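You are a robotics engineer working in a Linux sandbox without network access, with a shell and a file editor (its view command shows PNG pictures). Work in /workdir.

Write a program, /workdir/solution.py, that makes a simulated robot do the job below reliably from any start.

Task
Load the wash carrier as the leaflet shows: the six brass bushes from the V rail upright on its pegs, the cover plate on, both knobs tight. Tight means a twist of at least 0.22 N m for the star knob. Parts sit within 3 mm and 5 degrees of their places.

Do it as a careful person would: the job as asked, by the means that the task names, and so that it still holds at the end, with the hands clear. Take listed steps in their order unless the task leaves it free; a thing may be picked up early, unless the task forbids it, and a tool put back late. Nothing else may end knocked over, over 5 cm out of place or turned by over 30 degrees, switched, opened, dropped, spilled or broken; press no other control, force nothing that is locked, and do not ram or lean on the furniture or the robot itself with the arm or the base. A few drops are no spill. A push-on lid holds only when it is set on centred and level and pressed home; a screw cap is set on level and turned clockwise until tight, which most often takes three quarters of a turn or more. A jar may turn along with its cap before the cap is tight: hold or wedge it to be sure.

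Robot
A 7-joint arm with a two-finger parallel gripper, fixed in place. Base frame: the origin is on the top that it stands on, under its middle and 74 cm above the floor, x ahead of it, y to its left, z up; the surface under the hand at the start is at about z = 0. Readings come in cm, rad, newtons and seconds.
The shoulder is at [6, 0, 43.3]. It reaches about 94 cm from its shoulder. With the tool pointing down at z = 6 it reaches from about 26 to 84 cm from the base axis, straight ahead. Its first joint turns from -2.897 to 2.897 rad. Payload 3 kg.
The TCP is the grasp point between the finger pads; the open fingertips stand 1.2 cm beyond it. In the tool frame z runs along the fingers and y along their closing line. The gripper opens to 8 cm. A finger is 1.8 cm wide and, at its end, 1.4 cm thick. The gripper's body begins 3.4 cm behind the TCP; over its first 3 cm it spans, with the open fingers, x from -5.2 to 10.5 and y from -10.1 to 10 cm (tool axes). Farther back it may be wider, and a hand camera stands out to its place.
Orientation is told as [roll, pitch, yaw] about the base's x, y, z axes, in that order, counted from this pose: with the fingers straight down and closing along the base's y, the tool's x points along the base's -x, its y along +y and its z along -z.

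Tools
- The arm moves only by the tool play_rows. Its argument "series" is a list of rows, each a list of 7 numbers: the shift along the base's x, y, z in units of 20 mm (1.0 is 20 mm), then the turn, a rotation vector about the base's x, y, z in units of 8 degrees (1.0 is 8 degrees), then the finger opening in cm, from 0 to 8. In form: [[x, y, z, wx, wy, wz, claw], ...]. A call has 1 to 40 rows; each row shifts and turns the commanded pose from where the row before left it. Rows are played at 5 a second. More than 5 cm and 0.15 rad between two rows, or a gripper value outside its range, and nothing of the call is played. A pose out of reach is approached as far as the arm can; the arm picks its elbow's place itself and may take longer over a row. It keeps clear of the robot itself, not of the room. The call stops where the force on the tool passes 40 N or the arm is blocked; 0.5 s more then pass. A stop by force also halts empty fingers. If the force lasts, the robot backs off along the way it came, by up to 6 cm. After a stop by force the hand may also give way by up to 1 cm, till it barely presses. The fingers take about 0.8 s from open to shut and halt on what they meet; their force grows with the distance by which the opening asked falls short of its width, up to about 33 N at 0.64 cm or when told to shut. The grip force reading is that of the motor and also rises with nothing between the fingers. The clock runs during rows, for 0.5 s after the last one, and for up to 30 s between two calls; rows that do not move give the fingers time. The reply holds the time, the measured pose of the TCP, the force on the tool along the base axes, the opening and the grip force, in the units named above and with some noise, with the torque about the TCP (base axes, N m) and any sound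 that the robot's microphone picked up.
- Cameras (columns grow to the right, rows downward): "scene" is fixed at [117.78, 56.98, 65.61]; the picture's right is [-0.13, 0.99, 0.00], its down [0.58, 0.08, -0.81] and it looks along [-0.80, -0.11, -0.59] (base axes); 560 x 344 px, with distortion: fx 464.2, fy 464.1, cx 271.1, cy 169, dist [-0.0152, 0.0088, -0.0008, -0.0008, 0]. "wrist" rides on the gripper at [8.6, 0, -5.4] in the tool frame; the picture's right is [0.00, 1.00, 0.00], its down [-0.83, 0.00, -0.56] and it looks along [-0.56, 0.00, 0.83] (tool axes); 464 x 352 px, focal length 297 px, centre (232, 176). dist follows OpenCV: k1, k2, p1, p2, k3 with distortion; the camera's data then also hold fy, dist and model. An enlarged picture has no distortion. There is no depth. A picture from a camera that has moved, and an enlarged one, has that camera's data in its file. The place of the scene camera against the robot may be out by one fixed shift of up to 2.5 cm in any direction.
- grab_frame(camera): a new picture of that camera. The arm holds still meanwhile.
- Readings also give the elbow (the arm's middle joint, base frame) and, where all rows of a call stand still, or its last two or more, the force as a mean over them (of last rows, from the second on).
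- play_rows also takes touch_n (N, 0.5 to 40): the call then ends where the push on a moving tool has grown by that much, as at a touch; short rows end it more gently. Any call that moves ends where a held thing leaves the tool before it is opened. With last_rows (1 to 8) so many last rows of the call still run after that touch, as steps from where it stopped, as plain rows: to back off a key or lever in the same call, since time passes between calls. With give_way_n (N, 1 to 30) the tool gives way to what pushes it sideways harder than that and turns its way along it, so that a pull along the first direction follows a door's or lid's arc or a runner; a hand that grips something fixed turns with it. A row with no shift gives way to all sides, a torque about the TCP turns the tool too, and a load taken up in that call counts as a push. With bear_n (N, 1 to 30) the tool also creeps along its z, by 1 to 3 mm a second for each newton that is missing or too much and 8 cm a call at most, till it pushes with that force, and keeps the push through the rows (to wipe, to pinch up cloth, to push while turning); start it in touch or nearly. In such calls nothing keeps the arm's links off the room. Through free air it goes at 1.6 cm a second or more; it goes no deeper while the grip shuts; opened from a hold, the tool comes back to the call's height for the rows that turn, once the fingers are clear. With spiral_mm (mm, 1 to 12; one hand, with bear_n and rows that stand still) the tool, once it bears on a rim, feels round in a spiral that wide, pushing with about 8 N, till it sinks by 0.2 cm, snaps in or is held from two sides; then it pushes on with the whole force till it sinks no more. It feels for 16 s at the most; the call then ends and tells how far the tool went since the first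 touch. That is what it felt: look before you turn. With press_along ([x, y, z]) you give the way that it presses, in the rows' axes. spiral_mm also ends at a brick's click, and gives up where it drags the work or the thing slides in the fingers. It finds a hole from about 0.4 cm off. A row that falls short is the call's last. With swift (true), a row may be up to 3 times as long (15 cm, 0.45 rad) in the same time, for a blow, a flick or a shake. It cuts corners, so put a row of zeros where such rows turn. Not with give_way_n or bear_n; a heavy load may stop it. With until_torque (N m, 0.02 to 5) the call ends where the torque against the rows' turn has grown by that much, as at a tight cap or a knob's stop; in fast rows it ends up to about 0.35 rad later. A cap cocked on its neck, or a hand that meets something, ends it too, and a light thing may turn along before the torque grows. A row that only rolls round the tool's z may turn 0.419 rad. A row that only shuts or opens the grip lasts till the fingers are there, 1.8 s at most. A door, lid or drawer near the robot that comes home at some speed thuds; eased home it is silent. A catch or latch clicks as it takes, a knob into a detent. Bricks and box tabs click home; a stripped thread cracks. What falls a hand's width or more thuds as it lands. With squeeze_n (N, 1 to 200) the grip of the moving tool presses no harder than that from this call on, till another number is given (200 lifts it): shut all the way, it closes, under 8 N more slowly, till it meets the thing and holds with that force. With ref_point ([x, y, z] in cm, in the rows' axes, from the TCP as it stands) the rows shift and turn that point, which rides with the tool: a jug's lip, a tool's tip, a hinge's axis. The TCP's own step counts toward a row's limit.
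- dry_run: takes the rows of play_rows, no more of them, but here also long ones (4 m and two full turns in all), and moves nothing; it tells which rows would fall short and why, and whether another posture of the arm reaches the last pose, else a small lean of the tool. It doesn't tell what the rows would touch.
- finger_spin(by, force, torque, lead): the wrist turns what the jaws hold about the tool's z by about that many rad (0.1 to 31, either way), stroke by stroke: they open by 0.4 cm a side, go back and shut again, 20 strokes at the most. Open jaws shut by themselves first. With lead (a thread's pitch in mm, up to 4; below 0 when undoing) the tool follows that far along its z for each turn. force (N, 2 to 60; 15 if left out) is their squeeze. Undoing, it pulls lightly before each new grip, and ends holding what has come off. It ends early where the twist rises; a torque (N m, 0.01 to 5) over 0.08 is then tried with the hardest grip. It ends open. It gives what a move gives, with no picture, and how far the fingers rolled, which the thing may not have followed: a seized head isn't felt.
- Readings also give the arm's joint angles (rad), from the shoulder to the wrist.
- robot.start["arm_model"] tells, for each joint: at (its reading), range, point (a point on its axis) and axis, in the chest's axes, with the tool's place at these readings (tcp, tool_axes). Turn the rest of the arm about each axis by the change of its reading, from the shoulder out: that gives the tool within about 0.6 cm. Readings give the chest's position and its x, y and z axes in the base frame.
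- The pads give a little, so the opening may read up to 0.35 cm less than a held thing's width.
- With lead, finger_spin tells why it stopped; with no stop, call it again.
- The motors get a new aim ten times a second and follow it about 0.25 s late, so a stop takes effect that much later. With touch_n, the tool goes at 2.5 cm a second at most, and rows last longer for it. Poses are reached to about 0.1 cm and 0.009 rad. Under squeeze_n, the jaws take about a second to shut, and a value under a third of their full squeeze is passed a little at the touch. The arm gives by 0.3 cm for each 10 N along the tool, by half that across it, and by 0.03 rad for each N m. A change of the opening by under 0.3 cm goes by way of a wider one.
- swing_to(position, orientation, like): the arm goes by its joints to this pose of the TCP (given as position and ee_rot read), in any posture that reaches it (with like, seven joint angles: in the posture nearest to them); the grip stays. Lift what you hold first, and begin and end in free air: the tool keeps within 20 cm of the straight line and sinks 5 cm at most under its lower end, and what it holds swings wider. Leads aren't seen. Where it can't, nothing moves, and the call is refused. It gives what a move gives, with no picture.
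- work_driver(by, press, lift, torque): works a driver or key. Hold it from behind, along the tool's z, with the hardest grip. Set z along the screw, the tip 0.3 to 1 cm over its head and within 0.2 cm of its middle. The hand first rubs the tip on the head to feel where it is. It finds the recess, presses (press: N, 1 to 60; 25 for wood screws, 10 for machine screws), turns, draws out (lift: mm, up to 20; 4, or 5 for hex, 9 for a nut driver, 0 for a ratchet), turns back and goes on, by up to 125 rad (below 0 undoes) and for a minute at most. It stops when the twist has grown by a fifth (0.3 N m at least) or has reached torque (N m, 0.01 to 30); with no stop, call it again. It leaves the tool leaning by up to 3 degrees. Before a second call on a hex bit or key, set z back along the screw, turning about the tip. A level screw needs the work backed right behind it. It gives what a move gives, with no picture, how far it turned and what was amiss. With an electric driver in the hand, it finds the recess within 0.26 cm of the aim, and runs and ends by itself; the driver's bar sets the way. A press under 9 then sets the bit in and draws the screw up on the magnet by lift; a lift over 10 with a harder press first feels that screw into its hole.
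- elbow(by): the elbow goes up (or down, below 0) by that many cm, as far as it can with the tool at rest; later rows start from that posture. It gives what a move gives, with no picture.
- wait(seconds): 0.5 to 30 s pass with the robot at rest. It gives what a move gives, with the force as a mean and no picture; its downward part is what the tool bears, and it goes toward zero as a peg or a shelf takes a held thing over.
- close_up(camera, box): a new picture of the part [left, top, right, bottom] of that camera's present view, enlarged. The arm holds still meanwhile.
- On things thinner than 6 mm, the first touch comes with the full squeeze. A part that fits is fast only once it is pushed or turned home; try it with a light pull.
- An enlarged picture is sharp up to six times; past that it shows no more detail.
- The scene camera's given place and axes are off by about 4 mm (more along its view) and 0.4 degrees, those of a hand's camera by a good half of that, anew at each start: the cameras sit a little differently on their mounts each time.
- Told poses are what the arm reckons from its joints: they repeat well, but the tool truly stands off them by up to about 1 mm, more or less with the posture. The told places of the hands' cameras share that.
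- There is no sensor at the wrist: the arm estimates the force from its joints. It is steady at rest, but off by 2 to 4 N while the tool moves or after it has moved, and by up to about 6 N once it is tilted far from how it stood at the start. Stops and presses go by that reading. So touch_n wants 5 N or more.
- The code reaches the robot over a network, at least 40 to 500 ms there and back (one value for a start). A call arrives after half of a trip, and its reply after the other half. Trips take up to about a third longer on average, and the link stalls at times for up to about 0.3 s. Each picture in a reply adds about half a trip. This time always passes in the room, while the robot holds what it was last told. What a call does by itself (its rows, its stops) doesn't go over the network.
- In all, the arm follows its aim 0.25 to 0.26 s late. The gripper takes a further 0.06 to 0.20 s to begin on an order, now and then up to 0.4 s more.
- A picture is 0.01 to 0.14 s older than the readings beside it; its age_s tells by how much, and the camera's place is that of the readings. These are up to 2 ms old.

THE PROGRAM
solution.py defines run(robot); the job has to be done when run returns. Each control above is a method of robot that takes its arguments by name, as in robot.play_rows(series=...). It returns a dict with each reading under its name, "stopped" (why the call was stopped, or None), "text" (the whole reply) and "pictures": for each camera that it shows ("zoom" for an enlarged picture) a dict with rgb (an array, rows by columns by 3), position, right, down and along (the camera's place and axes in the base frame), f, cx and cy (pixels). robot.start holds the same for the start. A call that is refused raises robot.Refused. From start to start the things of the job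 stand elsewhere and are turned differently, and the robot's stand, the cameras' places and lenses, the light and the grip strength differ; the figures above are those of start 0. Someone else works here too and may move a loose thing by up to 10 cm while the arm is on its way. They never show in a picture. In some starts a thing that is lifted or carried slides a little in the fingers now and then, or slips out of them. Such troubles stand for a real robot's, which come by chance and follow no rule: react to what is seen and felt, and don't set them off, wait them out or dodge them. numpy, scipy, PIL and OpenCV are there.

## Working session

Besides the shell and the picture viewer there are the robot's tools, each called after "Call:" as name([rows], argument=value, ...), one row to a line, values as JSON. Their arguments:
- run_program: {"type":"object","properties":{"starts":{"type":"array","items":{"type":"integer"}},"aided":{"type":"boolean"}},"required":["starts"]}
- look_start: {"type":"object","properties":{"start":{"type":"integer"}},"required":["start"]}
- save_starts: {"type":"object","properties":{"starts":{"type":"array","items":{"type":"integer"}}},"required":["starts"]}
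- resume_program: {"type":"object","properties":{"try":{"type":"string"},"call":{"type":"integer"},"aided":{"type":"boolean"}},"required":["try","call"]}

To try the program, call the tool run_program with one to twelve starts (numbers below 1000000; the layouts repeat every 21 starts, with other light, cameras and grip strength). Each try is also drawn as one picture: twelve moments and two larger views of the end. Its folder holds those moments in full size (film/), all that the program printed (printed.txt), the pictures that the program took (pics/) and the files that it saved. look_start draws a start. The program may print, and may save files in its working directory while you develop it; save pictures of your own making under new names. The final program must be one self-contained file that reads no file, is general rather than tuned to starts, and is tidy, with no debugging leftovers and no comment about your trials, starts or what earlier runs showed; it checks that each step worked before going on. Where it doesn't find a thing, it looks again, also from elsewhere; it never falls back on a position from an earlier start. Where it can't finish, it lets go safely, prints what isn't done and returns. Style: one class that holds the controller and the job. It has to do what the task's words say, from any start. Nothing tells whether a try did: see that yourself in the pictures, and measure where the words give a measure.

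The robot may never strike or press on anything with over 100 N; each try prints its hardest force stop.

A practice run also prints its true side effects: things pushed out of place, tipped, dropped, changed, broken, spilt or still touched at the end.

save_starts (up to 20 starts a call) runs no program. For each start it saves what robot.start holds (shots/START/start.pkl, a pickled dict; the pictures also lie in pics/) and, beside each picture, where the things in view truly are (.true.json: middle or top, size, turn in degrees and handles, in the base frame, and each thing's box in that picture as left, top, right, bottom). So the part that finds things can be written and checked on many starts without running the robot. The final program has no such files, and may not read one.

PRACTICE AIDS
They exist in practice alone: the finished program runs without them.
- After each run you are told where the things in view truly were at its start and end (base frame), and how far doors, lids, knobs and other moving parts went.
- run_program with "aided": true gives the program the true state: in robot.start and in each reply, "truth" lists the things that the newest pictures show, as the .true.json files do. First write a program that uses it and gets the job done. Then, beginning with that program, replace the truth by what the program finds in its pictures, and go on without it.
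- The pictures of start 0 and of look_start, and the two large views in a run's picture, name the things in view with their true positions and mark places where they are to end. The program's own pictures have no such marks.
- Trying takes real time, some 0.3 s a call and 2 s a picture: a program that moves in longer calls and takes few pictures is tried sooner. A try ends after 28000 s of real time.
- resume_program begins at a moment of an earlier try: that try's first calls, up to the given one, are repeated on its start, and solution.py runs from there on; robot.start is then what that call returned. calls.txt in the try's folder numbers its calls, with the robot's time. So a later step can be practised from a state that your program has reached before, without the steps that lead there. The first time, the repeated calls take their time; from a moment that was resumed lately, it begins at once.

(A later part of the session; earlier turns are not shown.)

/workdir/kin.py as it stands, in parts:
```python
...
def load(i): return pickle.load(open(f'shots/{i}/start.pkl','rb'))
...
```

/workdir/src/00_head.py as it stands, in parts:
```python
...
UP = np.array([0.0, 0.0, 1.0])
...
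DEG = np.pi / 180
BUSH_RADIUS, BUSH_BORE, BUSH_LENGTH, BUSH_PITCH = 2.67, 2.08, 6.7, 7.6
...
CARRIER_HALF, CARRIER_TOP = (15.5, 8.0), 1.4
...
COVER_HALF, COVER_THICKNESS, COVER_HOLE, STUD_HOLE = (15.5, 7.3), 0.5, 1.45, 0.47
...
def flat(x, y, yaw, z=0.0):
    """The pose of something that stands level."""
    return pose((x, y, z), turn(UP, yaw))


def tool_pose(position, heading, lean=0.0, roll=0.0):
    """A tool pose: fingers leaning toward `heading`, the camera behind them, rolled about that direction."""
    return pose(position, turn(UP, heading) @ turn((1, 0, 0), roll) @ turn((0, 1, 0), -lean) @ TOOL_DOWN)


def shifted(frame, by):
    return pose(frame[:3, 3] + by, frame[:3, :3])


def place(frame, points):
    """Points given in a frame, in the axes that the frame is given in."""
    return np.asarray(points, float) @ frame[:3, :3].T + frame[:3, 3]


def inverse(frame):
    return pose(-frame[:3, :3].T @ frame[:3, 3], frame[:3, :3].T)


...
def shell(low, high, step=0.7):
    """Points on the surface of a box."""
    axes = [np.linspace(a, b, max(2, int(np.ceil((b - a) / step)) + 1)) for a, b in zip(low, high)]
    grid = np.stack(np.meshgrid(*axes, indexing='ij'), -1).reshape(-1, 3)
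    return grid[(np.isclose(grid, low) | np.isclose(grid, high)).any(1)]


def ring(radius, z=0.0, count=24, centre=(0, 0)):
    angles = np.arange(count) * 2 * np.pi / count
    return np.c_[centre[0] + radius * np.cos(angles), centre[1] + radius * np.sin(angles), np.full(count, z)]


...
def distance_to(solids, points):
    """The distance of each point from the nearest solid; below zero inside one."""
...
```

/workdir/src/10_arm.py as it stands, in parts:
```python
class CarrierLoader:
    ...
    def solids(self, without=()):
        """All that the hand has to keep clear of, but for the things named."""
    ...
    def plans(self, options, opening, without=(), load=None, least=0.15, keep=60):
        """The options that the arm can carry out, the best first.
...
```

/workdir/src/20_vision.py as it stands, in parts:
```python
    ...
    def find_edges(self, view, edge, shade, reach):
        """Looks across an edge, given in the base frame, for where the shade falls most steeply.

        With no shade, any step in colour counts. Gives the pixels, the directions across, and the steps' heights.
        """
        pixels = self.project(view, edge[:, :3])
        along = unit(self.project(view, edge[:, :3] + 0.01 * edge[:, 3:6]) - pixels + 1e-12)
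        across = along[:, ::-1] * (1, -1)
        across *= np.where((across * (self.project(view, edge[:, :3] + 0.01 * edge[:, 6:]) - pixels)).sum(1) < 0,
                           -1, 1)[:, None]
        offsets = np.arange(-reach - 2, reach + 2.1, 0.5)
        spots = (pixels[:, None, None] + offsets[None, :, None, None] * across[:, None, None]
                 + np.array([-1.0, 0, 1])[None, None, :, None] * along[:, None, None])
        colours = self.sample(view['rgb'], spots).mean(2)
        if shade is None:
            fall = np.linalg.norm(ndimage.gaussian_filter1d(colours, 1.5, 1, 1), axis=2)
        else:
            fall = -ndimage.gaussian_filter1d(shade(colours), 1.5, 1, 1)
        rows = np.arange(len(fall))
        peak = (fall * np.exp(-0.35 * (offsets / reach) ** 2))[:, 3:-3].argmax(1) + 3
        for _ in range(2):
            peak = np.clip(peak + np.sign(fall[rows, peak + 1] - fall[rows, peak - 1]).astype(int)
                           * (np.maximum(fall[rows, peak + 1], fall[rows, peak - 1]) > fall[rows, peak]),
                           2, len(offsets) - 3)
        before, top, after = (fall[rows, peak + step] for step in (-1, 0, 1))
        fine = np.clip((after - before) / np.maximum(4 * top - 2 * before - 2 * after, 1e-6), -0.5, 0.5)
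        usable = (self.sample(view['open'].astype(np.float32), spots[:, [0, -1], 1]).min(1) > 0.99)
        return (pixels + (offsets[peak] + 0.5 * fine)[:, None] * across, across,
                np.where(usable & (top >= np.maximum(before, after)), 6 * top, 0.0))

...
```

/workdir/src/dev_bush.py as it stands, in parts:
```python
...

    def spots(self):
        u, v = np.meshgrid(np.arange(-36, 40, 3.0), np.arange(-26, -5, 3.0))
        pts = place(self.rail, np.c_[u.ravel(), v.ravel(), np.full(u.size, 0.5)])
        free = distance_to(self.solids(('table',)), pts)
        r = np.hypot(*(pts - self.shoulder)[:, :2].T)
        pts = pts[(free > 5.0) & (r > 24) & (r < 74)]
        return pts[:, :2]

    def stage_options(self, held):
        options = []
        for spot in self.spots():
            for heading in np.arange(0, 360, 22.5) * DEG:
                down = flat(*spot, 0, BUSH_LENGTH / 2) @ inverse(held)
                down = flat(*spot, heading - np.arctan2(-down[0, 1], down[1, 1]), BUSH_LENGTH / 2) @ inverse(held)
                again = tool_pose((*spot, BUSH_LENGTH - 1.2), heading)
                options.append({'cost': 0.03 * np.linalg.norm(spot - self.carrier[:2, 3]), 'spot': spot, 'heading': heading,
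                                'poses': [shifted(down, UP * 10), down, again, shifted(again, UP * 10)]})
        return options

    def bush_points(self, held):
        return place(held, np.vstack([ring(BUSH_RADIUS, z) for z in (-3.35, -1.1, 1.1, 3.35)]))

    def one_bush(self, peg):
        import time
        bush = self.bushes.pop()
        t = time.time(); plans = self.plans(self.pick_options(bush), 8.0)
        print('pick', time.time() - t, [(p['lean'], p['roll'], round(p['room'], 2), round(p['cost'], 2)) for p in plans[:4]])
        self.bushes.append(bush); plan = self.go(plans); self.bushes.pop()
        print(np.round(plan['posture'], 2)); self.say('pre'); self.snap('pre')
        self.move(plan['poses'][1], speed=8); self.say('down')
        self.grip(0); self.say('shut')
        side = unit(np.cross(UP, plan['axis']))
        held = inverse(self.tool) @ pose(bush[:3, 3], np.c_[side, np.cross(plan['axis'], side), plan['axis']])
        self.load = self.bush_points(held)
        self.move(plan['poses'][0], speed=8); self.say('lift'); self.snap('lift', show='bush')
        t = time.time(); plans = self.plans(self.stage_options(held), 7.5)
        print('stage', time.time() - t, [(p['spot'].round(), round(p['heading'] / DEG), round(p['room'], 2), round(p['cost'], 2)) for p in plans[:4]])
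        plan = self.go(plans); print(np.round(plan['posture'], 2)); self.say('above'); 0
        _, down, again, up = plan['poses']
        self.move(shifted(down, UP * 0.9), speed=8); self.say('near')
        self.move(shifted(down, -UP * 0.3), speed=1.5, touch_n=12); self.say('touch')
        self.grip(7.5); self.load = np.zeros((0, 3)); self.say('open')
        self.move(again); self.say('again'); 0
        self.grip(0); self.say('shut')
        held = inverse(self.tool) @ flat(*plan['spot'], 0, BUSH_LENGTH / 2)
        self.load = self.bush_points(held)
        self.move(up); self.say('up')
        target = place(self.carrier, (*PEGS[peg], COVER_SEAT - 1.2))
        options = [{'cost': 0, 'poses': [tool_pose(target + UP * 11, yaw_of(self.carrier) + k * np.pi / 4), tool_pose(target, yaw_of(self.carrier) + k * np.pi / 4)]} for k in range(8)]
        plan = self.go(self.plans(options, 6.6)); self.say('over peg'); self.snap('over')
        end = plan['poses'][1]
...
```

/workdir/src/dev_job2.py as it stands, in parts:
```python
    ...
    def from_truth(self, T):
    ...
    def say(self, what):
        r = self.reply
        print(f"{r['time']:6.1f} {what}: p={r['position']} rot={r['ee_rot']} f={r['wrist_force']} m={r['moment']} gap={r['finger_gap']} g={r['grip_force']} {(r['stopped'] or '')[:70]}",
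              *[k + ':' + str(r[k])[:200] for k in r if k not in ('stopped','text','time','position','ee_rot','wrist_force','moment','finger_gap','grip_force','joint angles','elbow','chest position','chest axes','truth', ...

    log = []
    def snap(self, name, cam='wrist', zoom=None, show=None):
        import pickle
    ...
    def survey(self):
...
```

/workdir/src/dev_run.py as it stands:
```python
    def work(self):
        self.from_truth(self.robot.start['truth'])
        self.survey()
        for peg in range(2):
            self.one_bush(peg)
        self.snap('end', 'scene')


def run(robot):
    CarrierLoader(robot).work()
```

View /workdir/start0/pics/000_scene.png

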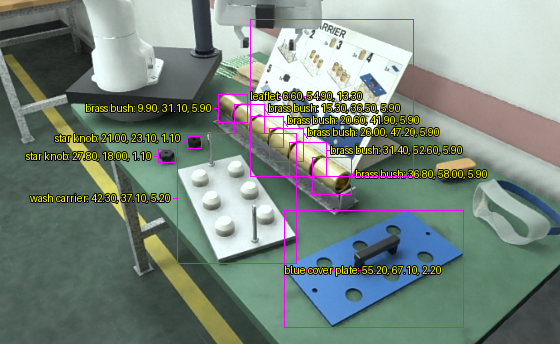

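```bash
cd /workdir && cat fake.py tmp/t.py meas.py mont.py; ls tmp runs runs/006_start12 shots/0 shots/0/pics; cat shots/0/pics/*scene.true.json | head -80
```

```text
import numpy as np,json,pickle,sys
from scipy.spatial.transform import Rotation as Rot
class Fake:
    class Refused(Exception): pass
    def __init__(s,i,S):
        s.S=S; s.start=pickle.load(open(f'shots/{i}/start.pkl','rb')); s.start['truth']=json.load(open(f'shots/{i}/pics/000_scene.true.json'))['things']
        s.r={k:v for k,v in s.start.items() if k not in('arm_model',)}; s.m=None
    def set(s,q):
        T=s.m.chain(np.array([q]))[0][0]; s.r=dict(s.r); s.r['joint angles']=list(q); s.r['position']=T[:3,3].round(2).tolist(); s.r['ee_rot']=Rot.from_matrix(T[:3,:3]@s.S.TOOL_DOWN).as_euler('xyz').round(4).tolist(); return s.r
    def swing_to(s,position,orientation,like): s.nsw=getattr(s,'nsw',0)+1; return s.set(like)
    def play_rows(s,series,**k):
        q=np.array(s.r['joint angles']); T=s.m.chain(q[None])[0][0]
        for r in series:
            T=s.S.pose(T[:3,3]+2*np.array(r[:3]),Rot.from_rotvec(np.radians(8*np.array(r[3:6]))).as_matrix()@T[:3,:3])
            q=s.m.solve(T[None],q[None],5,relax=False)[0][0]
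        return s.set(q)
    def dry_run(s,series): return {'text':'ok'}
    def grab_frame(s,camera): return s.r
import sys; sys.path.insert(0,'.')
import solution as S, fake
for i in map(int,sys.argv[1:]):
    print('=====',i)
    f=fake.Fake(i,S); m=S.CarrierLoader(f); f.m=m
    m.say=lambda w:None; m.T=f.start["truth"]; m.snap=lambda *a,**k:m.latest["wrist"]
    try: m.work()
    except Exception as e: print('FAIL',repr(e))
    print(f.nsw)
import pickle,numpy as np,cv2
log={n:(p,ps) for n,p,ps in pickle.load(open('runs/005_start12/log.pkl','rb'))}
def proj(c,X):
    d=np.asarray(X,float)-c['position']; w=d@c['along']
    return np.stack([c['cx']+c['f']*(d@c['right'])/w,c['cy']+c['f']*(d@c['down'])/w],-1)
def ortho(c,o,a,b,ra,rb,s=40,grid=True):
    A,B=np.meshgrid(np.arange(ra[0],ra[1],1/s),np.arange(rb[0],rb[1],1/s))
    uv=proj(c,np.asarray(o)+A[...,None]*np.asarray(a)+B[...,None]*np.asarray(b)).astype(np.float32)
    im=cv2.remap(c['rgb'],uv[...,0],uv[...,1],cv2.INTER_CUBIC)
    im=(255*(im/255.)**0.7).astype(np.uint8)
    if grid:
        ov=im.copy()
        for x in range(int(np.ceil(ra[0])),int(ra[1])+1):
            u=int((x-ra[0])*s); cv2.line(ov,(u,0),(u,im.shape[0]),(255,0,0) if x%5==0 else (0,255,255),1)
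        for y in range(int(np.ceil(rb[0])),int(rb[1])+1):
            u=int((y-rb[0])*s); cv2.line(ov,(0,u),(im.shape[1],u),(255,0,0) if y%5==0 else (0,255,255),1)
        im=cv2.addWeighted(im,0.65,ov,0.35,0)
        for x in range(int(np.ceil(ra[0])),int(ra[1])+1): cv2.putText(im,str(x),(int((x-ra[0])*s)+2,12),0,0.4,(255,255,0))
        for y in range(int(np.ceil(rb[0])),int(rb[1])+1): cv2.putText(im,str(y),(2,int((y-rb[0])*s)-2),0,0.4,(255,255,0))
    return im
def save(f,ims,cols=2):
    h=max(i.shape[0] for i in ims);w=max(i.shape[1] for i in ims)
    M=np.zeros((h*((len(ims)+cols-1)//cols),w*min(cols,len(ims)),3),np.uint8)
    for k,i in enumerate(ims): M[(k//cols)*h:(k//cols)*h+i.shape[0],(k%cols)*w:(k%cols)*w+i.shape[1]]=i
    cv2.imwrite(f,M[...,::-1])
if __name__=='__main__':
    ims=[]
    for n in ['side_all','front_all','side_hand','front_hand']:
        c,(p,R)=log[n]; a=R[:,0] if 'side' in n else R[:,1]
        ims.append(ortho(c,p,a,R[:,2],(-16,16),(-22,3),28) if 'all' in n else ortho(c,p,a,R[:,2],(-11,12),(-12,3),39))
    save('tmp/m.png',ims)
import sys
from PIL import Image, ImageDraw
def mont(files,out,cols=3,scale=1,label=True):
    ims=[Image.open(f).convert('RGB') for f in files]
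    ims=[im.resize((int(im.width*scale),int(im.height*scale)),Image.LANCZOS) for im in ims]
    w=max(i.width for i in ims);h=max(i.height for i in ims)
    M=Image.new('RGB',(w*min(cols,len(ims)),h*((len(ims)+cols-1)//cols)))
    for i,im in enumerate(ims):
        if label: ImageDraw.Draw(im).text((3,3),'/'.join(files[i].split('/')[-3:]).replace('pics/',''),fill=(255,255,0))
        M.paste(im,((i%cols)*w,(i//cols)*h))
    M.save(out)
if __name__=='__main__':
    mont(sys.argv[4:],sys.argv[1],int(sys.argv[2]),float(sys.argv[3]))
runs:
002_start1
003_start12
004_start12
005_start12
006_start12

runs/006_start12:
calls.txt
film
film.png
pics
printed.txt
solution.py

shots/0:
pics
start.pkl

shots/0/pics:
000_scene.json
000_scene.png
000_scene.true.json
000_wrist.json
000_wrist.png
000_wrist.true.json

tmp:
a.py
m.png
m2.png
scene0.png
scene1.png
t.py
wrist0.png
wrist1.png
{"time_s": 0.0, "things": [{"name": "wash carrier", "centre": [42.3, 37.1, 5.2], "size": [31.0, 16.0, 10.3], "yaw": 31.0, "tilt": 0, "foot_top_z": [0.0, 10.3], "box": [177, 133, 296, 263]}, {"name": "brass bush", "centre": [9.9, 31.1, 5.9], "size": [5.3, 5.3, 6.7], "yaw": 135.0, "tilt": 90, "foot_top_z": [3.3, 8.6], "box": [218, 94, 247, 122]}, {"name": "brass bush", "centre": [15.3, 36.5, 5.9], "size": [5.3, 5.3, 6.7], "yaw": 135.0, "tilt": 90, "foot_top_z": [3.3, 8.6], "box": [234, 104, 264, 133]}, {"name": "brass bush", "centre": [20.6, 41.9, 5.9], "size": [5.3, 5.3, 6.7], "yaw": 135.0, "tilt": 90, "foot_top_z": [3.3, 8.6], "box": [251, 116, 283, 147]}, {"name": "brass bush", "centre": [26.0, 47.2, 5.9], "size": [5.3, 5.3, 6.7], "yaw": 135.0, "tilt": 90, "foot_top_z": [3.3, 8.6], "box": [269, 128, 303, 161]}, {"name": "brass bush", "centre": [31.4, 52.6, 5.9], "size": [5.3, 5.3, 6.7], "yaw": 135.0, "tilt":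 90, "foot_top_z": [3.3, 8.6], "box": [289, 142, 326, 176]}, {"name": "brass bush", "centre": [36.8, 58.0, 5.9], "size": [5.3, 5.3, 6.7], "yaw": 135.0, "tilt": 90, "foot_top_z": [3.3, 8.6], "box": [312, 157, 351, 194]}, {"name": "blue cover plate", "centre": [55.2, 67.1, 2.2], "size": [31.0, 14.6, 4.4], "yaw": 129.0, "tilt": 0, "foot_top_z": [0.0, 4.4], "box": [284, 210, 463, 327]}, {"name": "star knob", "centre": [27.8, 18.0, 1.1], "size": [3.5, 3.5, 2.2], "yaw": 103.0, "tilt": 0, "foot_top_z": [0.0, 2.2], "box": [158, 149, 175, 162]}, {"name": "star knob", "centre": [21.0, 23.1, 1.1], "size": [3.5, 3.5, 2.2], "yaw": 85.0, "tilt": 0, "foot_top_z": [0.0, 2.2], "box": [187, 136, 201, 148]}, {"name": "leaflet", "centre": [6.6, 54.9, 13.3], "size": [42.0, 19.3, 26.5], "yaw": 45.0, "tilt": 0, "foot_top_z": [0.0, 26.5], "box": [250, 19, 413, 176]}]}
```

```bash
cd /workdir && cat > lay.py <<'EOF'
import json,numpy as np,cv2,glob
def things(i):
    T=[]
    for cam in('scene','wrist'):
        for t in json.load(open(f'shots/{i}/pics/000_{cam}.true.json'))['things']:
            if not any(u['name']==t['name'] and np.allclose(u['centre'],t['centre']) for u in T): T.append(t)
    return T
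if __name__=='__main__':
    s=2.6; ims=[]
    for i in range(20):
        im=np.full((int(150*s),int(150*s),3),255,np.uint8); T=things(i)
        bs=np.array([t['centre'] for t in T if t['name']=='brass bush']); 
        P=lambda p:(np.array([(p[0]+45)*s,(cy+75-p[1])*s])).round().astype(int)
        c=bs.mean(0); cy=c[1]*0.5
        d=bs[-1]-bs[0]; y=np.arctan2(d[1],d[0]); 
        lf=[t for t in T if t['name']=='leaflet']
        if lf: y=np.radians(lf[0]['yaw'])
        def rect(c,y,u0,u1,v0,v1,col):
            R=np.array([[np.cos(y),-np.sin(y)],[np.sin(y),np.cos(y)]])
            cv2.polylines(im,[np.array([P(np.array(c[:2])+R@q) for q in((u0,v0),(u1,v0),(u1,v1),(u0,v1))])],True,col,1)
        rect(c,y,-60,60,-32,43,(0,160,0)); rect(c,y,-24.2,24.2,-4,4,(90,90,90)); rect((0,0),0,-22,15,-13.3,23,(0,0,0))
        cv2.circle(im,tuple(P((6,0))),int(78*s),(200,200,200)); cv2.circle(im,tuple(P((6,0))),int(20*s),(200,200,200))
        for t in T:
            col={'wash carrier':(255,0,255),'brass bush':(0,160,220),'blue cover plate':(255,0,0),'star knob':(0,0,255),'leaflet':(120,120,120)}[t['name']]
            a,b=t['size'][:2]
            rect(t['centre'],np.radians(t['yaw']),-a/2,a/2,-b/2,b/2,col)
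        cv2.putText(im,f"{i} k{sum(t['name']=='star knob' for t in T)} b{len(bs)}",(3,14),0,0.5,(0,0,0)); ims.append(im)
    M=np.vstack([np.hstack(ims[r*5:r*5+5]) for r in range(4)]); cv2.imwrite('tmp/lay.png',M)
EOF
python lay.py
```

```text
Traceback (most recent call last):
  File "/workdir/lay.py", line 24, in <module>
    col={'wash carrier':(255,0,255),'brass bush':(0,160,220),'blue cover plate':(255,0,0),'star knob':(0,0,255),'leaflet':(120,120,120)}[t['name']]
        ~~~~~~~~~~~~~~~~~~~~~~~~~~~~~~~~~~~~~~~~~~~~~~~~~~~~~~~~~~~~~~~~~~~~~~~~~~~~~~~~~~~~~~~~~~~~~~~~~~~~~~~~~~~~~~~~~~~~~~~~~~~~~~~~^^^^^^^^^^^
KeyError: 'work gloves'
```

View /workdir/tmp/lay.png

```text
The path /workdir/tmp/lay.png does not exist. Please provide a valid path.
```

```bash
cd /workdir && sed -i "s/'leaflet':(120,120,120)}\[t\['name'\]\]/'leaflet':(120,120,120)}.get(t['name'],(0,200,200))/" lay.py && python lay.py && python -c "
from lay import *
import collections
print(collections.Counter(t['name'] for i in range(20) for t in things(i)))"
```

```text
Counter({'brass bush': 120, 'star knob': 38, 'wash carrier': 20, 'blue cover plate': 20, 'leaflet': 14, 'work gloves': 2})
```

View /workdir/tmp/lay.png

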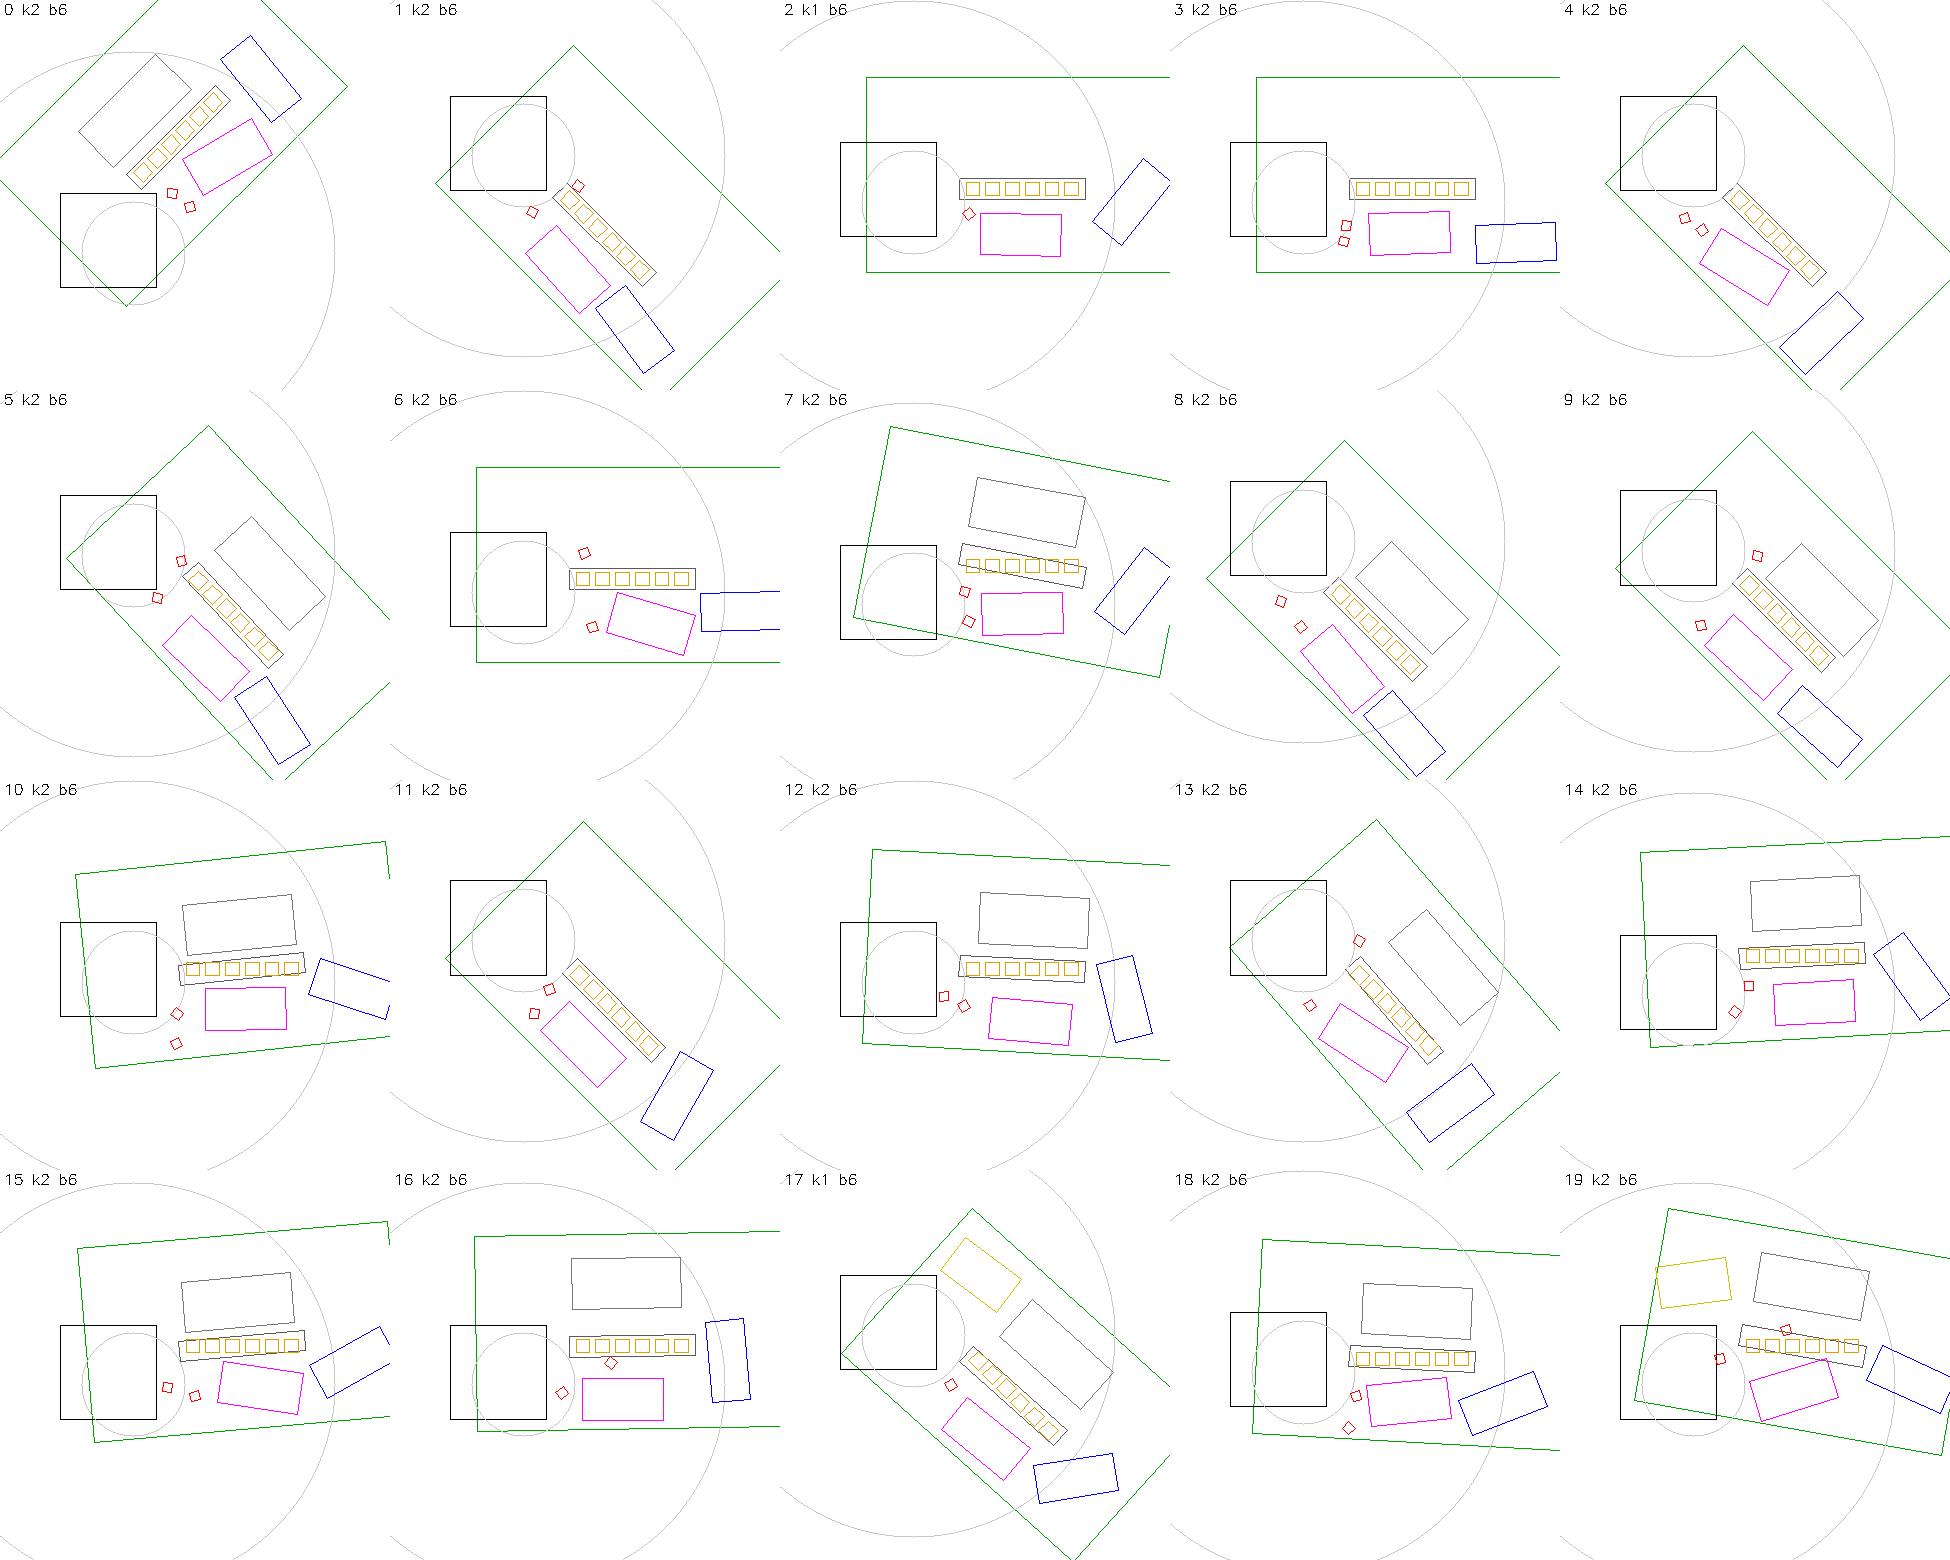

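```bash
cd /workdir && python - <<'EOF'
import re
s=open('src/dev_bush.py').read()
a=s.index('    def spots(self):'); b=s.index('    def bush_points')
s=s[:a]+'''    def spots(self):
        feet = [ring(10, 0), place(self.rail, shell((-24, -4, 0), (24, 4, 0), 99)),
                place(self.carrier, shell((*np.negative(CARRIER_HALF), 0), (*CARRIER_HALF, 0), 99)),
                place(self.cover, shell((*np.negative(COVER_HALF), 0), (*COVER_HALF, 0), 99)),
                place(self.leaflet, [(-20, 0, 0), (20, 0, 0)])] + [knob[None, :3, 3] for knob in self.knobs]
        hull = cv2.convexHull(np.vstack(feet)[:, :2].astype(np.float32))
        u, v = np.meshgrid(np.arange(-45, 50, 2.0), np.arange(-32, 20, 2.0))
        pts = place(self.rail, np.c_[u.ravel(), v.ravel(), np.full(u.size, 0.5)])
        free = distance_to(self.solids(('table',)), pts)
        inside = np.array([cv2.pointPolygonTest(hull, tuple(p[:2]), True) for p in pts])
        r = np.hypot(*(pts - self.shoulder)[:, :2].T)
        score = np.minimum(free, 8) + np.minimum(inside, 3) - 0.1 * np.maximum(np.abs(r - 48) - 15, 0)
        ok = (free > 4.0) & (r > 22) & (r < 77) & (inside > 0.5)
        found = []
        for i in sorted(np.flatnonzero(ok), key=lambda i: -score[i]):
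            if all(np.linalg.norm(pts[i, :2] - p) > 3.5 for p, _ in found):
                found.append((pts[i, :2], 0.3 * (11 - score[i])))
        return found[:24]

    stage = None
    def stage_options(self, held, places=None):
        options = []
        for spot, cost, heading in places or [(s, c, h) for s, c in self.spots() for h in np.arange(0, 360, 22.5) * DEG]:
            down = flat(*spot, 0, BUSH_LENGTH / 2) @ inverse(held)
            down = flat(*spot, heading - np.arctan2(-down[0, 1], down[1, 1]), BUSH_LENGTH / 2) @ inverse(held)
            again = tool_pose((*spot, BUSH_LENGTH - 1.2), heading)
            options.append({'cost': cost + 0.02 * np.linalg.norm(spot - self.carrier[:2, 3]), 'spot': spot, 'heading': heading, 'place': (spot, cost, heading),
                            'poses': [shifted(down, UP * 10), down, again, shifted(again, UP * 10)]})
        return options

'''+s[b:]
s=s.replace("plans = self.plans(self.stage_options(held), 7.5)\n","plans = self.stage and self.plans(self.stage_options(held, self.stage), 7.5) or self.plans(self.stage_options(held), 7.5)\n        self.stage = [p['place'] for p in plans[:12]]\n")
s=s.replace("print(","self.pr(")
s=s.replace("self.say('again'); 0","self.say('again'); self.snap('stood', show='bush')")
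s=s.replace("self.say('above'); 0","self.say('above'); self.snap('above', show='bush')")
s=s.replace("        bush = self.bushes.pop()\n        t =","        self.snap('scene', 'scene'); self.from_truth(self.T)\n        bush = self.bushes.pop()\n        t =")
s=s[:s.index('    def work(self):')]+'''    def work(self):
        self.from_truth(self.robot.start['truth'])
        self.survey()
        for peg in range(6):
            self.one_bush(peg)
        self.snap('end', 'scene')
'''
open('src/dev_bush.py','w').write(s)
s=open('src/dev_job2.py').read()
s=s.replace("print(","self.pr(")
s=s.replace("    log = []\n","    def pr(self, *a):\n        with open('log.txt', 'a') as f: print(*a, file=f)\n\n")
s=s.replace("        r = self.reply\n","        r = self.reply\n        if self.stopped: print(r['time'], what, self.stopped[:120])\n")
open('src/dev_job2.py','w').write(s)
EOF
cat > build.sh <<'EOF'
cd /workdir; cat "$@" > solution.py; python -c "import solution"
EOF
sh build.sh src/00_head.py src/10_arm.py src/20_vision.py src/dev_job2.py src/dev_bush.py src/dev_run.py; cat src/dev_run.py | head -3; rm -f log.txt; time python tmp/t.py 0 2 6 11 16 19; grep -E "^stage" log.txt | cut -c1-170 | awk 'NR%6==1||NR%6==0'
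```

```text
    def work(self):
        self.from_truth(self.robot.start['truth'])
        self.survey()
===== 0
True [ 1.5  -0.4   0.02  2.26 -0.34  1.61 -0.79]
True [ 1.03  0.58 -0.02  1.05 -0.28  1.59 -1.34]
True [ 1.03  0.41 -0.04  2.1  -0.52  0.93 -0.73]
True [ 0.85  0.08 -0.03  2.49  0.02  0.62  0.26]
True [ 0.63  0.33 -0.01  2.32  0.87  0.65  0.9 ]
True [ 0.73  0.28  0.05  2.34 -0.11  0.41 -2.8 ]
[42.3 37.1  0. ] 31.0
[4.22171406e+01 3.72356874e+01 7.57683972e-03] 31.242852909315204 0.9841269841269841 [-0.00528442 -0.07234623  0.18739631] [0.07450287 0.40271672 0.07805725]
pick 0.261106014251709 [(30, -7, np.float32(1.49), np.float64(0.93)), (30, 0, np.float32(1.77), np.float64(0.93)), (26, 0, np.float32(1.78), np.float64(0.93)), (30, -14, np.float32(1.23), np.float64(1.05))]
[ 0.98  1.1   0.05  1.01  0.17  1.52 -3.  ]
stage 0.0013363361358642578 []
FAIL TypeError("'NoneType' object is not subscriptable")
7
===== 2
True [ 0.14 -0.74  0.24  2.54 -0.29  1.49 -1.22]
True [ 0.2   0.47  0.02  1.24 -0.48  1.54 -1.32]
True [-0.05  0.1  -0.03  2.6  -0.92  0.61 -0.83]
True [-0.29 -0.14 -0.05  2.76 -0.04  0.56 -0.29]
True [-0.5   0.28 -0.02  2.38  0.59  0.82  0.59]
True [-0.62  0.09  0.33  2.63  0.02  0.3  -3.44]
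[ 47.4 -12.6   0. ] -1.0000000000000013
[ 4.73098211e+01 -1.24057165e+01  5.68429790e-03] -0.9588123683001325 0.9902912621359223 [-0.00759713 -0.05069825  0.0924945 ] [ 0.02797619 -0.09410637 -0.05642409]
pick 0.25068092346191406 [(30, 0, np.float32(1.77), np.float64(0.53)), (30, -7, np.float32(1.49), np.float64(0.8)), (30, 7, np.float32(1.41), np.float64(0.82)), (26, 0, np.float32(1.78), np.float64(0.97))]
[ 0.03  0.95  0.06  1.29 -0.01  1.42 -3.06]
stage 4.545724630355835 [(array([ 72., -12.]), 68, np.float32(2.19), np.float64(1.39)), (array([ 72., -18.]), 68, np.float32(1.32), np.float64(1.41)), (array([ 72., -21.]), 68, np.float32(2.42), np.float64(1.44)), (array([ 69., -18.]), 270, np.float32(2.57), np.float64(1.72))]
[ 0.31  1.15 -0.38  1.2  -0.57  1.4  -0.86]
pick 0.28827714920043945 [(30, 0, np.float32(1.26), np.float64(0.67)), (30, -7, np.float32(1.17), np.float64(1.05)), (26, 0, np.float32(1.61), np.float64(1.13)), (26, -7, np.float32(1.49), np.float64(1.44))]
[-0.04  0.72  0.13  1.72 -0.05  1.23 -3.03]
stage 4.5821919441223145 [(array([ 72., -12.]), 68, np.float32(2.19), np.float64(1.41)), (array([ 72., -18.]), 68, np.float32(1.32), np.float64(1.43)), (array([ 72., -21.]), 68, np.float32(2.42), np.float64(1.46)), (array([69., -9.]), 68, np.float32(1.43), np.float64(1.53))]
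[ 0.31  1.15 -0.38  1.2  -0.57  1.4  -0.86]
14
===== 6
True [ 0.19 -0.73  0.2   2.53 -0.32  1.5  -1.19]
True [ 0.2   0.47  0.01  1.24 -0.47  1.54 -1.32]
True [ 0.    0.32 -0.04  2.25 -0.65  0.8  -0.82]
True [-0.22  0.04 -0.02  2.54  0.    0.6   0.03]
True [-0.43  0.35 -0.01  2.27  0.74  0.75  0.8 ]
True [-0.31  0.25  0.06  2.38 -0.05  0.38 -3.07]
[ 55.1 -12.3   0. ] -15.999999999999993
[ 5.51719848e+01 -1.23607643e+01  1.43291595e-04] -16.090278857303655 0.8392857142857143 [ 0.00241129 -0.00365     0.00028659] [-0.04805519  0.02928528  0.01662621]
pick 0.2729465961456299 [(30, 0, np.float32(1.77), np.float64(0.42)), (30, -7, np.float32(1.49), np.float64(0.7)), (30, 7, np.float32(1.41), np.float64(0.71)), (26, 0, np.float32(1.78), np.float64(0.86))]
[ 0.03  0.95  0.06  1.29 -0.01  1.42 -3.06]
stage 3.5498175621032715 [(array([ 36., -21.]), 0, np.float32(1.7), np.float64(1.51)), (array([ 36., -21.]), 338, np.float32(1.61), np.float64(1.55)), (array([ 36., -21.]), 315, np.float32(1.81), np.float64(1.62)), (array([ 36., -21.]), 292, np.float32(2.76), np.float64(1.71))]
[ 0.22  0.73 -0.62  2.13 -0.02  1.37 -0.47]
pick 0.26830434799194336 [(30, 0, np.float32(1.26), np.float64(0.7)), (30, -7, np.float32(1.17), np.float64(1.08)), (26, 0, np.float32(1.61), np.float64(1.17)), (26, -7, np.float32(1.49), np.float64(1.47))]
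[-0.04  0.72  0.13  1.72 -0.05  1.23 -3.03]
stage 3.5747482776641846 [(array([ 36., -21.]), 0, np.float32(1.7), np.float64(1.48)), (array([ 36., -21.]), 338, np.float32(1.61), np.float64(1.52)), (array([ 36., -21.]), 315, np.float32(1.81), np.float64(1.59)), (array([ 36., -21.]), 292, np.float32(2.76), np.float64(1.68))]
[ 0.22  0.73 -0.62  2.13 -0.02  1.37 -0.47]
15
===== 11
True [-0.31 -0.65 -0.02  2.48 -0.44  1.54 -1.05]
True [-0.56  0.56 -0.02  1.1  -0.46  1.59 -1.34]
True [-0.81  0.17 -0.04  2.5  -0.88  0.63 -0.87]
True [-1.06 -0.06 -0.02  2.67 -0.02  0.57 -0.27]
True [-1.24  0.33 -0.01  2.29  0.59  0.84  0.63]
True [-1.41  0.17  0.36  2.53 -0.07  0.33 -3.35]
[ 29.3 -40.    0. ] -45.0
[ 2.94201735e+01 -3.99634399e+01 -7.48326570e-03] -45.262797235579185 0.957983193277311 [-0.00135005  0.06941118 -0.22146208] [-0.06487535 -0.08676582 -0.05540091]
pick 0.26755857467651367 [(30, 0, np.float32(1.77), np.float64(0.53)), (30, -7, np.float32(1.49), np.float64(0.81)), (30, 7, np.float32(1.41), np.float64(0.83)), (26, 0, np.float32(1.78), np.float64(0.97))]
[-0.77  1.02  0.1   1.16 -0.04  1.49 -3.04]
stage 2.7146878242492676 [(array([ 50., -56.]), 45, np.float32(1.6), np.float64(1.58)), (array([ 40., -62.]), 202, np.float32(2.29), np.float64(1.9)), (array([ 40., -62.]), 180, np.float32(1.68), np.float64(1.91)), (array([ 46., -60.]), 202, np.float32(1.36), np.float64(1.95))]
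[-0.31  1.13 -0.53  1.34 -0.64  1.06 -0.98]
pick 0.1564958095550537 [(30, 0, np.float32(1.26), np.float64(0.54)), (30, -7, np.float32(1.17), np.float64(0.91)), (26, 0, np.float32(1.61), np.float64(0.99)), (26, -7, np.float32(1.49), np.float64(1.29))]
[-0.78  0.77  0.09  1.63 -0.02  1.27 -3.04]
stage 2.3041248321533203 [(array([ 48., -58.]), 45, np.float32(1.31), np.float64(1.48)), (array([ 50., -56.]), 45, np.float32(1.61), np.float64(1.49)), (array([ 46., -60.]), 45, np.float32(1.3), np.float64(1.49)), (array([ 50., -56.]), 68, np.float32(1.69), np.float64(1.88))]
[-0.34  1.13 -0.55  1.36 -0.65  1.01 -1.  ]
16
===== 16
True [ 0.68 -0.53  0.01  2.37 -0.36  1.61 -0.84]
True [ 0.36  0.61 -0.02  1.01 -0.44  1.69 -1.24]
True [ 0.13  0.04 -0.03  2.68 -0.84  0.66 -0.73]
True [-0.08 -0.27 -0.1   2.9  -0.06  0.55 -0.12]
True [-0.36  0.16 -0.02  2.57  0.7   0.73  0.59]
True [-0.11 -0.01 -0.01  2.77  0.06  0.26 -3.33]
[44.5 -5.5  0. ] 0.0
[ 4.43310771e+01 -5.34804748e+00 -6.92014494e-04] 0.0689927691735041 0.92 [-0.0059378   0.01171268 -0.00544621] [0.10219429 0.07657873 0.04749516]
pick 0.1553058624267578 [(30, 0, np.float32(1.77), np.float64(0.57)), (30, -7, np.float32(1.49), np.float64(0.83)), (30, 7, np.float32(1.49), np.float64(0.87)), (26, 0, np.float32(1.78), np.float64(1.01))]
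[ 0.2   1.    0.01  1.2   0.1   1.46 -2.97]
stage 2.1603002548217773 [(array([69., -5.]), 68, np.float32(1.94), np.float64(1.39)), (array([69., -2.]), 68, np.float32(1.41), np.float64(1.39)), (array([ 69., -11.]), 68, np.float32(1.42), np.float64(1.42)), (array([72., -5.]), 90, np.float32(2.76), np.float64(1.55))]
[ 0.47  1.08 -0.42  1.34 -0.49  1.41 -0.8 ]
pick 0.1610860824584961 [(30, 0, np.float32(1.26), np.float64(0.86)), (30, 7, np.float32(1.17), np.float64(1.2)), (30, -7, np.float32(1.17), np.float64(1.25)), (26, 0, np.float32(1.78), np.float64(1.32))]
[ 0.16  0.76  0.08  1.65  0.06  1.25 -2.94]
stage 2.0534889698028564 [(array([66., -2.]), 68, np.float32(2.67), np.float64(1.36)), (array([69., -5.]), 68, np.float32(1.94), np.float64(1.4)), (array([69., -2.]), 68, np.float32(2.76), np.float64(1.4)), (array([ 69., -11.]), 68, np.float32(1.42), np.float64(1.42))]
[ 0.54  1.01 -0.43  1.47 -0.47  1.39 -0.74]
16
===== 19
True [ 0.76 -0.53 -0.06  2.37 -0.39  1.62 -0.81]
True [ 0.38  0.62 -0.05  1.   -0.43  1.68 -1.24]
True [ 0.2  -0.   -0.03  2.74 -1.    0.57 -0.79]
True [-0.01 -0.26 -0.1   2.89 -0.08  0.55 -0.33]
True [-0.26  0.2  -0.02  2.49  0.57  0.81  0.52]
True [-0.23  0.12  0.22  2.54 -0.08  0.52 -3.37]
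[44.9 -1.8  0. ] 16.999999999999986
[ 4.51110823e+01 -1.73214738e+00  3.41259942e-04] 17.873869604137543 0.6521739130434783 [-2.60149929e-03 -9.74573979e-03 -2.15133378e-05] [ 0.01248333 -0.00335067  0.01112622]
pick 0.1618664264678955 [(30, 0, np.float32(1.77), np.float64(0.49)), (30, -7, np.float32(1.49), np.float64(0.76)), (30, 7, np.float32(1.49), np.float64(0.79)), (26, 0, np.float32(1.78), np.float64(0.93))]
[ 0.16  1.    0.06  1.19  0.05  1.46 -2.95]
stage 2.2975852489471436 [(array([ 60., -11.]), 22, np.float32(2.32), np.float64(1.19)), (array([ 63., -11.]), 45, np.float32(2.07), np.float64(1.25)), (array([ 66., -11.]), 45, np.float32(2.76), np.float64(1.33)), (array([ 66., -11.]), 68, np.float32(1.46), np.float64(1.37))]
[ 0.07  1.07 -0.17  1.23 -0.28  1.81 -0.41]
pick 0.20049834251403809 [(30, 0, np.float32(1.26), np.float64(1.02)), (30, -7, np.float32(1.17), np.float64(1.38)), (30, 7, np.float32(1.17), np.float64(1.38)), (26, 0, np.float32(1.78), np.float64(1.49))]
[ 0.16  0.76  0.08  1.65  0.06  1.25 -2.94]
stage 2.998382329940796 [(array([ 60., -11.]), 22, np.float32(2.32), np.float64(1.21)), (array([ 63., -11.]), 45, np.float32(2.07), np.float64(1.26)), (array([ 66., -11.]), 45, np.float32(2.76), np.float64(1.35)), (array([ 66., -11.]), 68, np.float32(1.46), np.float64(1.37))]
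[ 0.07  1.07 -0.17  1.23 -0.28  1.81 -0.41]
15Traceback (most recent call last):
  File "<stdin>", line 40, in <module>
ValueError: substring not found

real	0m44.969s
user	0m44.721s
sys	0m0.404s
grep: log.txt: No such file or directory
```

```bash
cd /workdir && grep -c "self.pr(" src/dev_bush.py src/dev_job2.py; python - <<'EOF'
s=open('src/dev_bush.py').read()
if 'self.pr(' not in s:
    a=s.index('    def spots(self):'); b=s.index('    def bush_points')
    s=s[:a]+'''    def spots(self):
        feet = [ring(10, 0), place(self.rail, shell((-24, -4, 0), (24, 4, 0), 99)),
                place(self.carrier, shell((*np.negative(CARRIER_HALF), 0), (*CARRIER_HALF, 0), 99)),
                place(self.cover, shell((*np.negative(COVER_HALF), 0), (*COVER_HALF, 0), 99)),
                place(self.leaflet, [(-20, 0, 0), (20, 0, 0)])] + [knob[None, :3, 3] for knob in self.knobs]
        hull = cv2.convexHull(np.vstack(feet)[:, :2].astype(np.float32))
        u, v = np.meshgrid(np.arange(-45, 50, 2.0), np.arange(-32, 20, 2.0))
        pts = place(self.rail, np.c_[u.ravel(), v.ravel(), np.full(u.size, 0.5)])
        free = distance_to(self.solids(('table',)), pts)
        inside = np.array([cv2.pointPolygonTest(hull, tuple(p[:2]), True) for p in pts])
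        r = np.hypot(*(pts - self.shoulder)[:, :2].T)
        score = np.minimum(free, 8) + np.minimum(inside, 3) - 0.1 * np.maximum(np.abs(r - 48) - 15, 0)
        ok = (free > 4.0) & (r > 22) & (r < 77) & (inside > 0.5)
        found = []
        for i in sorted(np.flatnonzero(ok), key=lambda i: -score[i]):
            if all(np.linalg.norm(pts[i, :2] - p) > 3.5 for p, _ in found):
                found.append((pts[i, :2], 0.3 * (11 - score[i])))
        return found[:24]

    stage = None
    def stage_options(self, held, places=None):
        options = []
        for spot, cost, heading in places or [(s, c, h) for s, c in self.spots() for h in np.arange(0, 360, 22.5) * DEG]:
            down = flat(*spot, 0, BUSH_LENGTH / 2) @ inverse(held)
            down = flat(*spot, heading - np.arctan2(-down[0, 1], down[1, 1]), BUSH_LENGTH / 2) @ inverse(held)
            again = tool_pose((*spot, BUSH_LENGTH - 1.2), heading)
            options.append({'cost': cost + 0.02 * np.linalg.norm(spot - self.carrier[:2, 3]), 'spot': spot, 'heading': heading, 'place': (spot, cost, heading),
                            'poses': [shifted(down, UP * 10), down, again, shifted(again, UP * 10)]})
        return options

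'''+s[b:]
    s=s.replace("plans = self.plans(self.stage_options(held), 7.5)\n","plans = self.stage and self.plans(self.stage_options(held, self.stage), 7.5) or self.plans(self.stage_options(held), 7.5)\n        self.stage = [p['place'] for p in plans[:12]]\n")
    s=s.replace("print(","self.pr(")
    s=s.replace("[(p['spot'].round(), round(p['heading'] / DEG), round(p['room'], 2), round(p['cost'], 2)) for p in plans[:4]]","len(plans), ['%s %d %.1f %.1f' % (place(inverse(self.rail), (*p['spot'], 0))[:2].round(), p['heading'] / DEG, p['room'], p['cost']) for p in plans[:3]]")
    s=s.replace("[(p['lean'], p['roll'], round(p['room'], 2), round(p['cost'], 2)) for p in plans[:4]]","['%d %d %.1f %.1f' % (p['lean'], p['roll'], p['room'], p['cost']) for p in plans[:2]]")
    s=s.replace("self.say('again'); 0","self.say('again'); self.snap('stood', show='bush')")
    s=s.replace("self.say('above'); 0","self.say('above'); self.snap('above', show='bush')")
    s=s.replace("        bush = self.bushes.pop()\n        t =","        self.snap('scene', 'scene'); self.from_truth(self.T)\n        bush = self.bushes.pop()\n        t =")
    open('src/dev_bush.py','w').write(s)
s=open('src/dev_job2.py').read()
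if 'self.pr(' not in s:
    s=s.replace("print(","self.pr(")
    s=s.replace("    log = []\n","    def pr(self, *a):\n        with open('log.txt', 'a') as f: print(*a, file=f)\n\n")
    s=s.replace("        r = self.reply\n","        r = self.reply\n        if self.stopped: print(r['time'], what, self.stopped[:120])\n")
    open('src/dev_job2.py','w').write(s)
EOF
sed -i 's/range(2)/range(6)/' src/dev_run.py
sh build.sh src/00_head.py src/10_arm.py src/20_vision.py src/dev_job2.py src/dev_bush.py src/dev_run.py; rm -f log.txt; time python tmp/t.py 0 1 2 3 5 6 8 11 15 16 19 | tr '\n' ' '; grep -E "^stage" log.txt | cut -c1-150 | awk 'NR%6==1'
```

```text
src/dev_bush.py:0
src/dev_job2.py:0
===== 0 31 ===== 1 FAIL TypeError("'NoneType' object is not subscriptable") 18 ===== 2 34 ===== 3 32 ===== 5 31 ===== 6 34 ===== 8 35 ===== 11 36 ===== 15 28 ===== 16 33 ===== 19 34 stage 3.0145773887634277 11 ['[-21. -24.] 315 1.5 3.2', '[-21. -24.] 337 1.1 3.5', '[ 27. -26.] 315 1.5 3.9']
stage 2.3242201805114746 8 ['[-21. -18.] 180 1.5 2.8', '[-27. -22.] 180 2.8 3.0', '[31. -4.] 202 1.3 4.0']
stage 0.2695484161376953 10 ['[ 27. -22.] 90 2.4 2.2', '[ 27. -22.] 247 2.8 2.6', '[ 27. -22.] 225 1.8 2.6']
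stage 0.25344085693359375 10 ['[ 19. -22.] 270 2.3 2.7', '[ 19. -26.] 270 2.7 2.9', '[29. -8.] 270 2.3 2.9']
stage 0.3564016819000244 11 ['[-19. -24.] 180 1.3 1.9', '[-19. -24.] 202 2.8 1.9', '[-23. -24.] 225 2.1 2.2']
stage 0.29195308685302734 8 ['[-21. -12.] 270 1.8 2.2', '[-21. -12.] 292 0.6 4.1', '[-17. -10.] 247 0.5 4.4']
stage 0.28616976737976074 11 ['[-27. -12.] 225 1.4 2.2', '[-23. -12.] 180 1.9 2.4', '[-19. -14.] 157 1.9 3.0']
stage 0.17233705520629883 7 ['[ 29. -20.] 45 2.8 1.9', '[ 29. -20.] 67 1.2 2.1', '[ 29. -16.] 45 1.9 2.2']
stage 0.3849923610687256 12 ['[-13. -24.] 225 1.5 3.2', '[-19. -10.] 270 0.9 3.5', '[29.  8.] 270 1.4 3.6']
stage 0.3476841449737549 12 ['[ 21. -20.] 67 2.0 1.2', '[ 21. -16.] 67 2.8 1.3', '[ 21. -16.] 90 2.0 1.4']
stage 0.30059313774108887 12 ['[ 21. -24.] 67 2.8 1.2', '[ 25. -24.] 90 2.8 1.4', '[ 21. -20.] 67 2.0 1.5']
real	2m23.613s
user	2m22.069s
sys	0m0.399s
```

```bash
cd /workdir && rm -f log.txt; python tmp/t.py 1; grep -E "^(stage|pick)" log.txt | cut -c1-150; tail -2 log.txt
```

```text
===== 1
FAIL TypeError("'NoneType' object is not subscriptable")
18
pick 0.26909589767456055 ['30 0 1.8 0.6', '30 -7 1.5 0.8']
stage 2.3607215881347656 8 ['[-21. -18.] 180 1.5 2.8', '[-27. -22.] 180 2.8 3.0', '[31. -4.] 202 1.3 4.0']
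pick 0.25188207626342773 ['30 0 1.3 0.7', '30 -7 1.2 1.0']
stage 0.29874587059020996 8 ['[-21. -18.] 180 1.5 2.7', '[-27. -22.] 180 2.8 2.9', '[31. -4.] 202 1.3 4.0']
pick 0.2043910026550293 ['30 0 1.5 1.3', '30 -7 1.5 1.6']
stage 0.27762699127197266 8 ['[-21. -18.] 180 1.5 2.7', '[-27. -22.] 180 2.8 2.9', '[31. -4.] 202 1.3 4.0']
stage 0.27762699127197266 8 ['[-21. -18.] 180 1.5 2.7', '[-27. -22.] 180 2.8 2.9', '[31. -4.] 202 1.3 4.0']
[-2.38  0.35  0.43  2.75  1.07  0.95  0.15]
```

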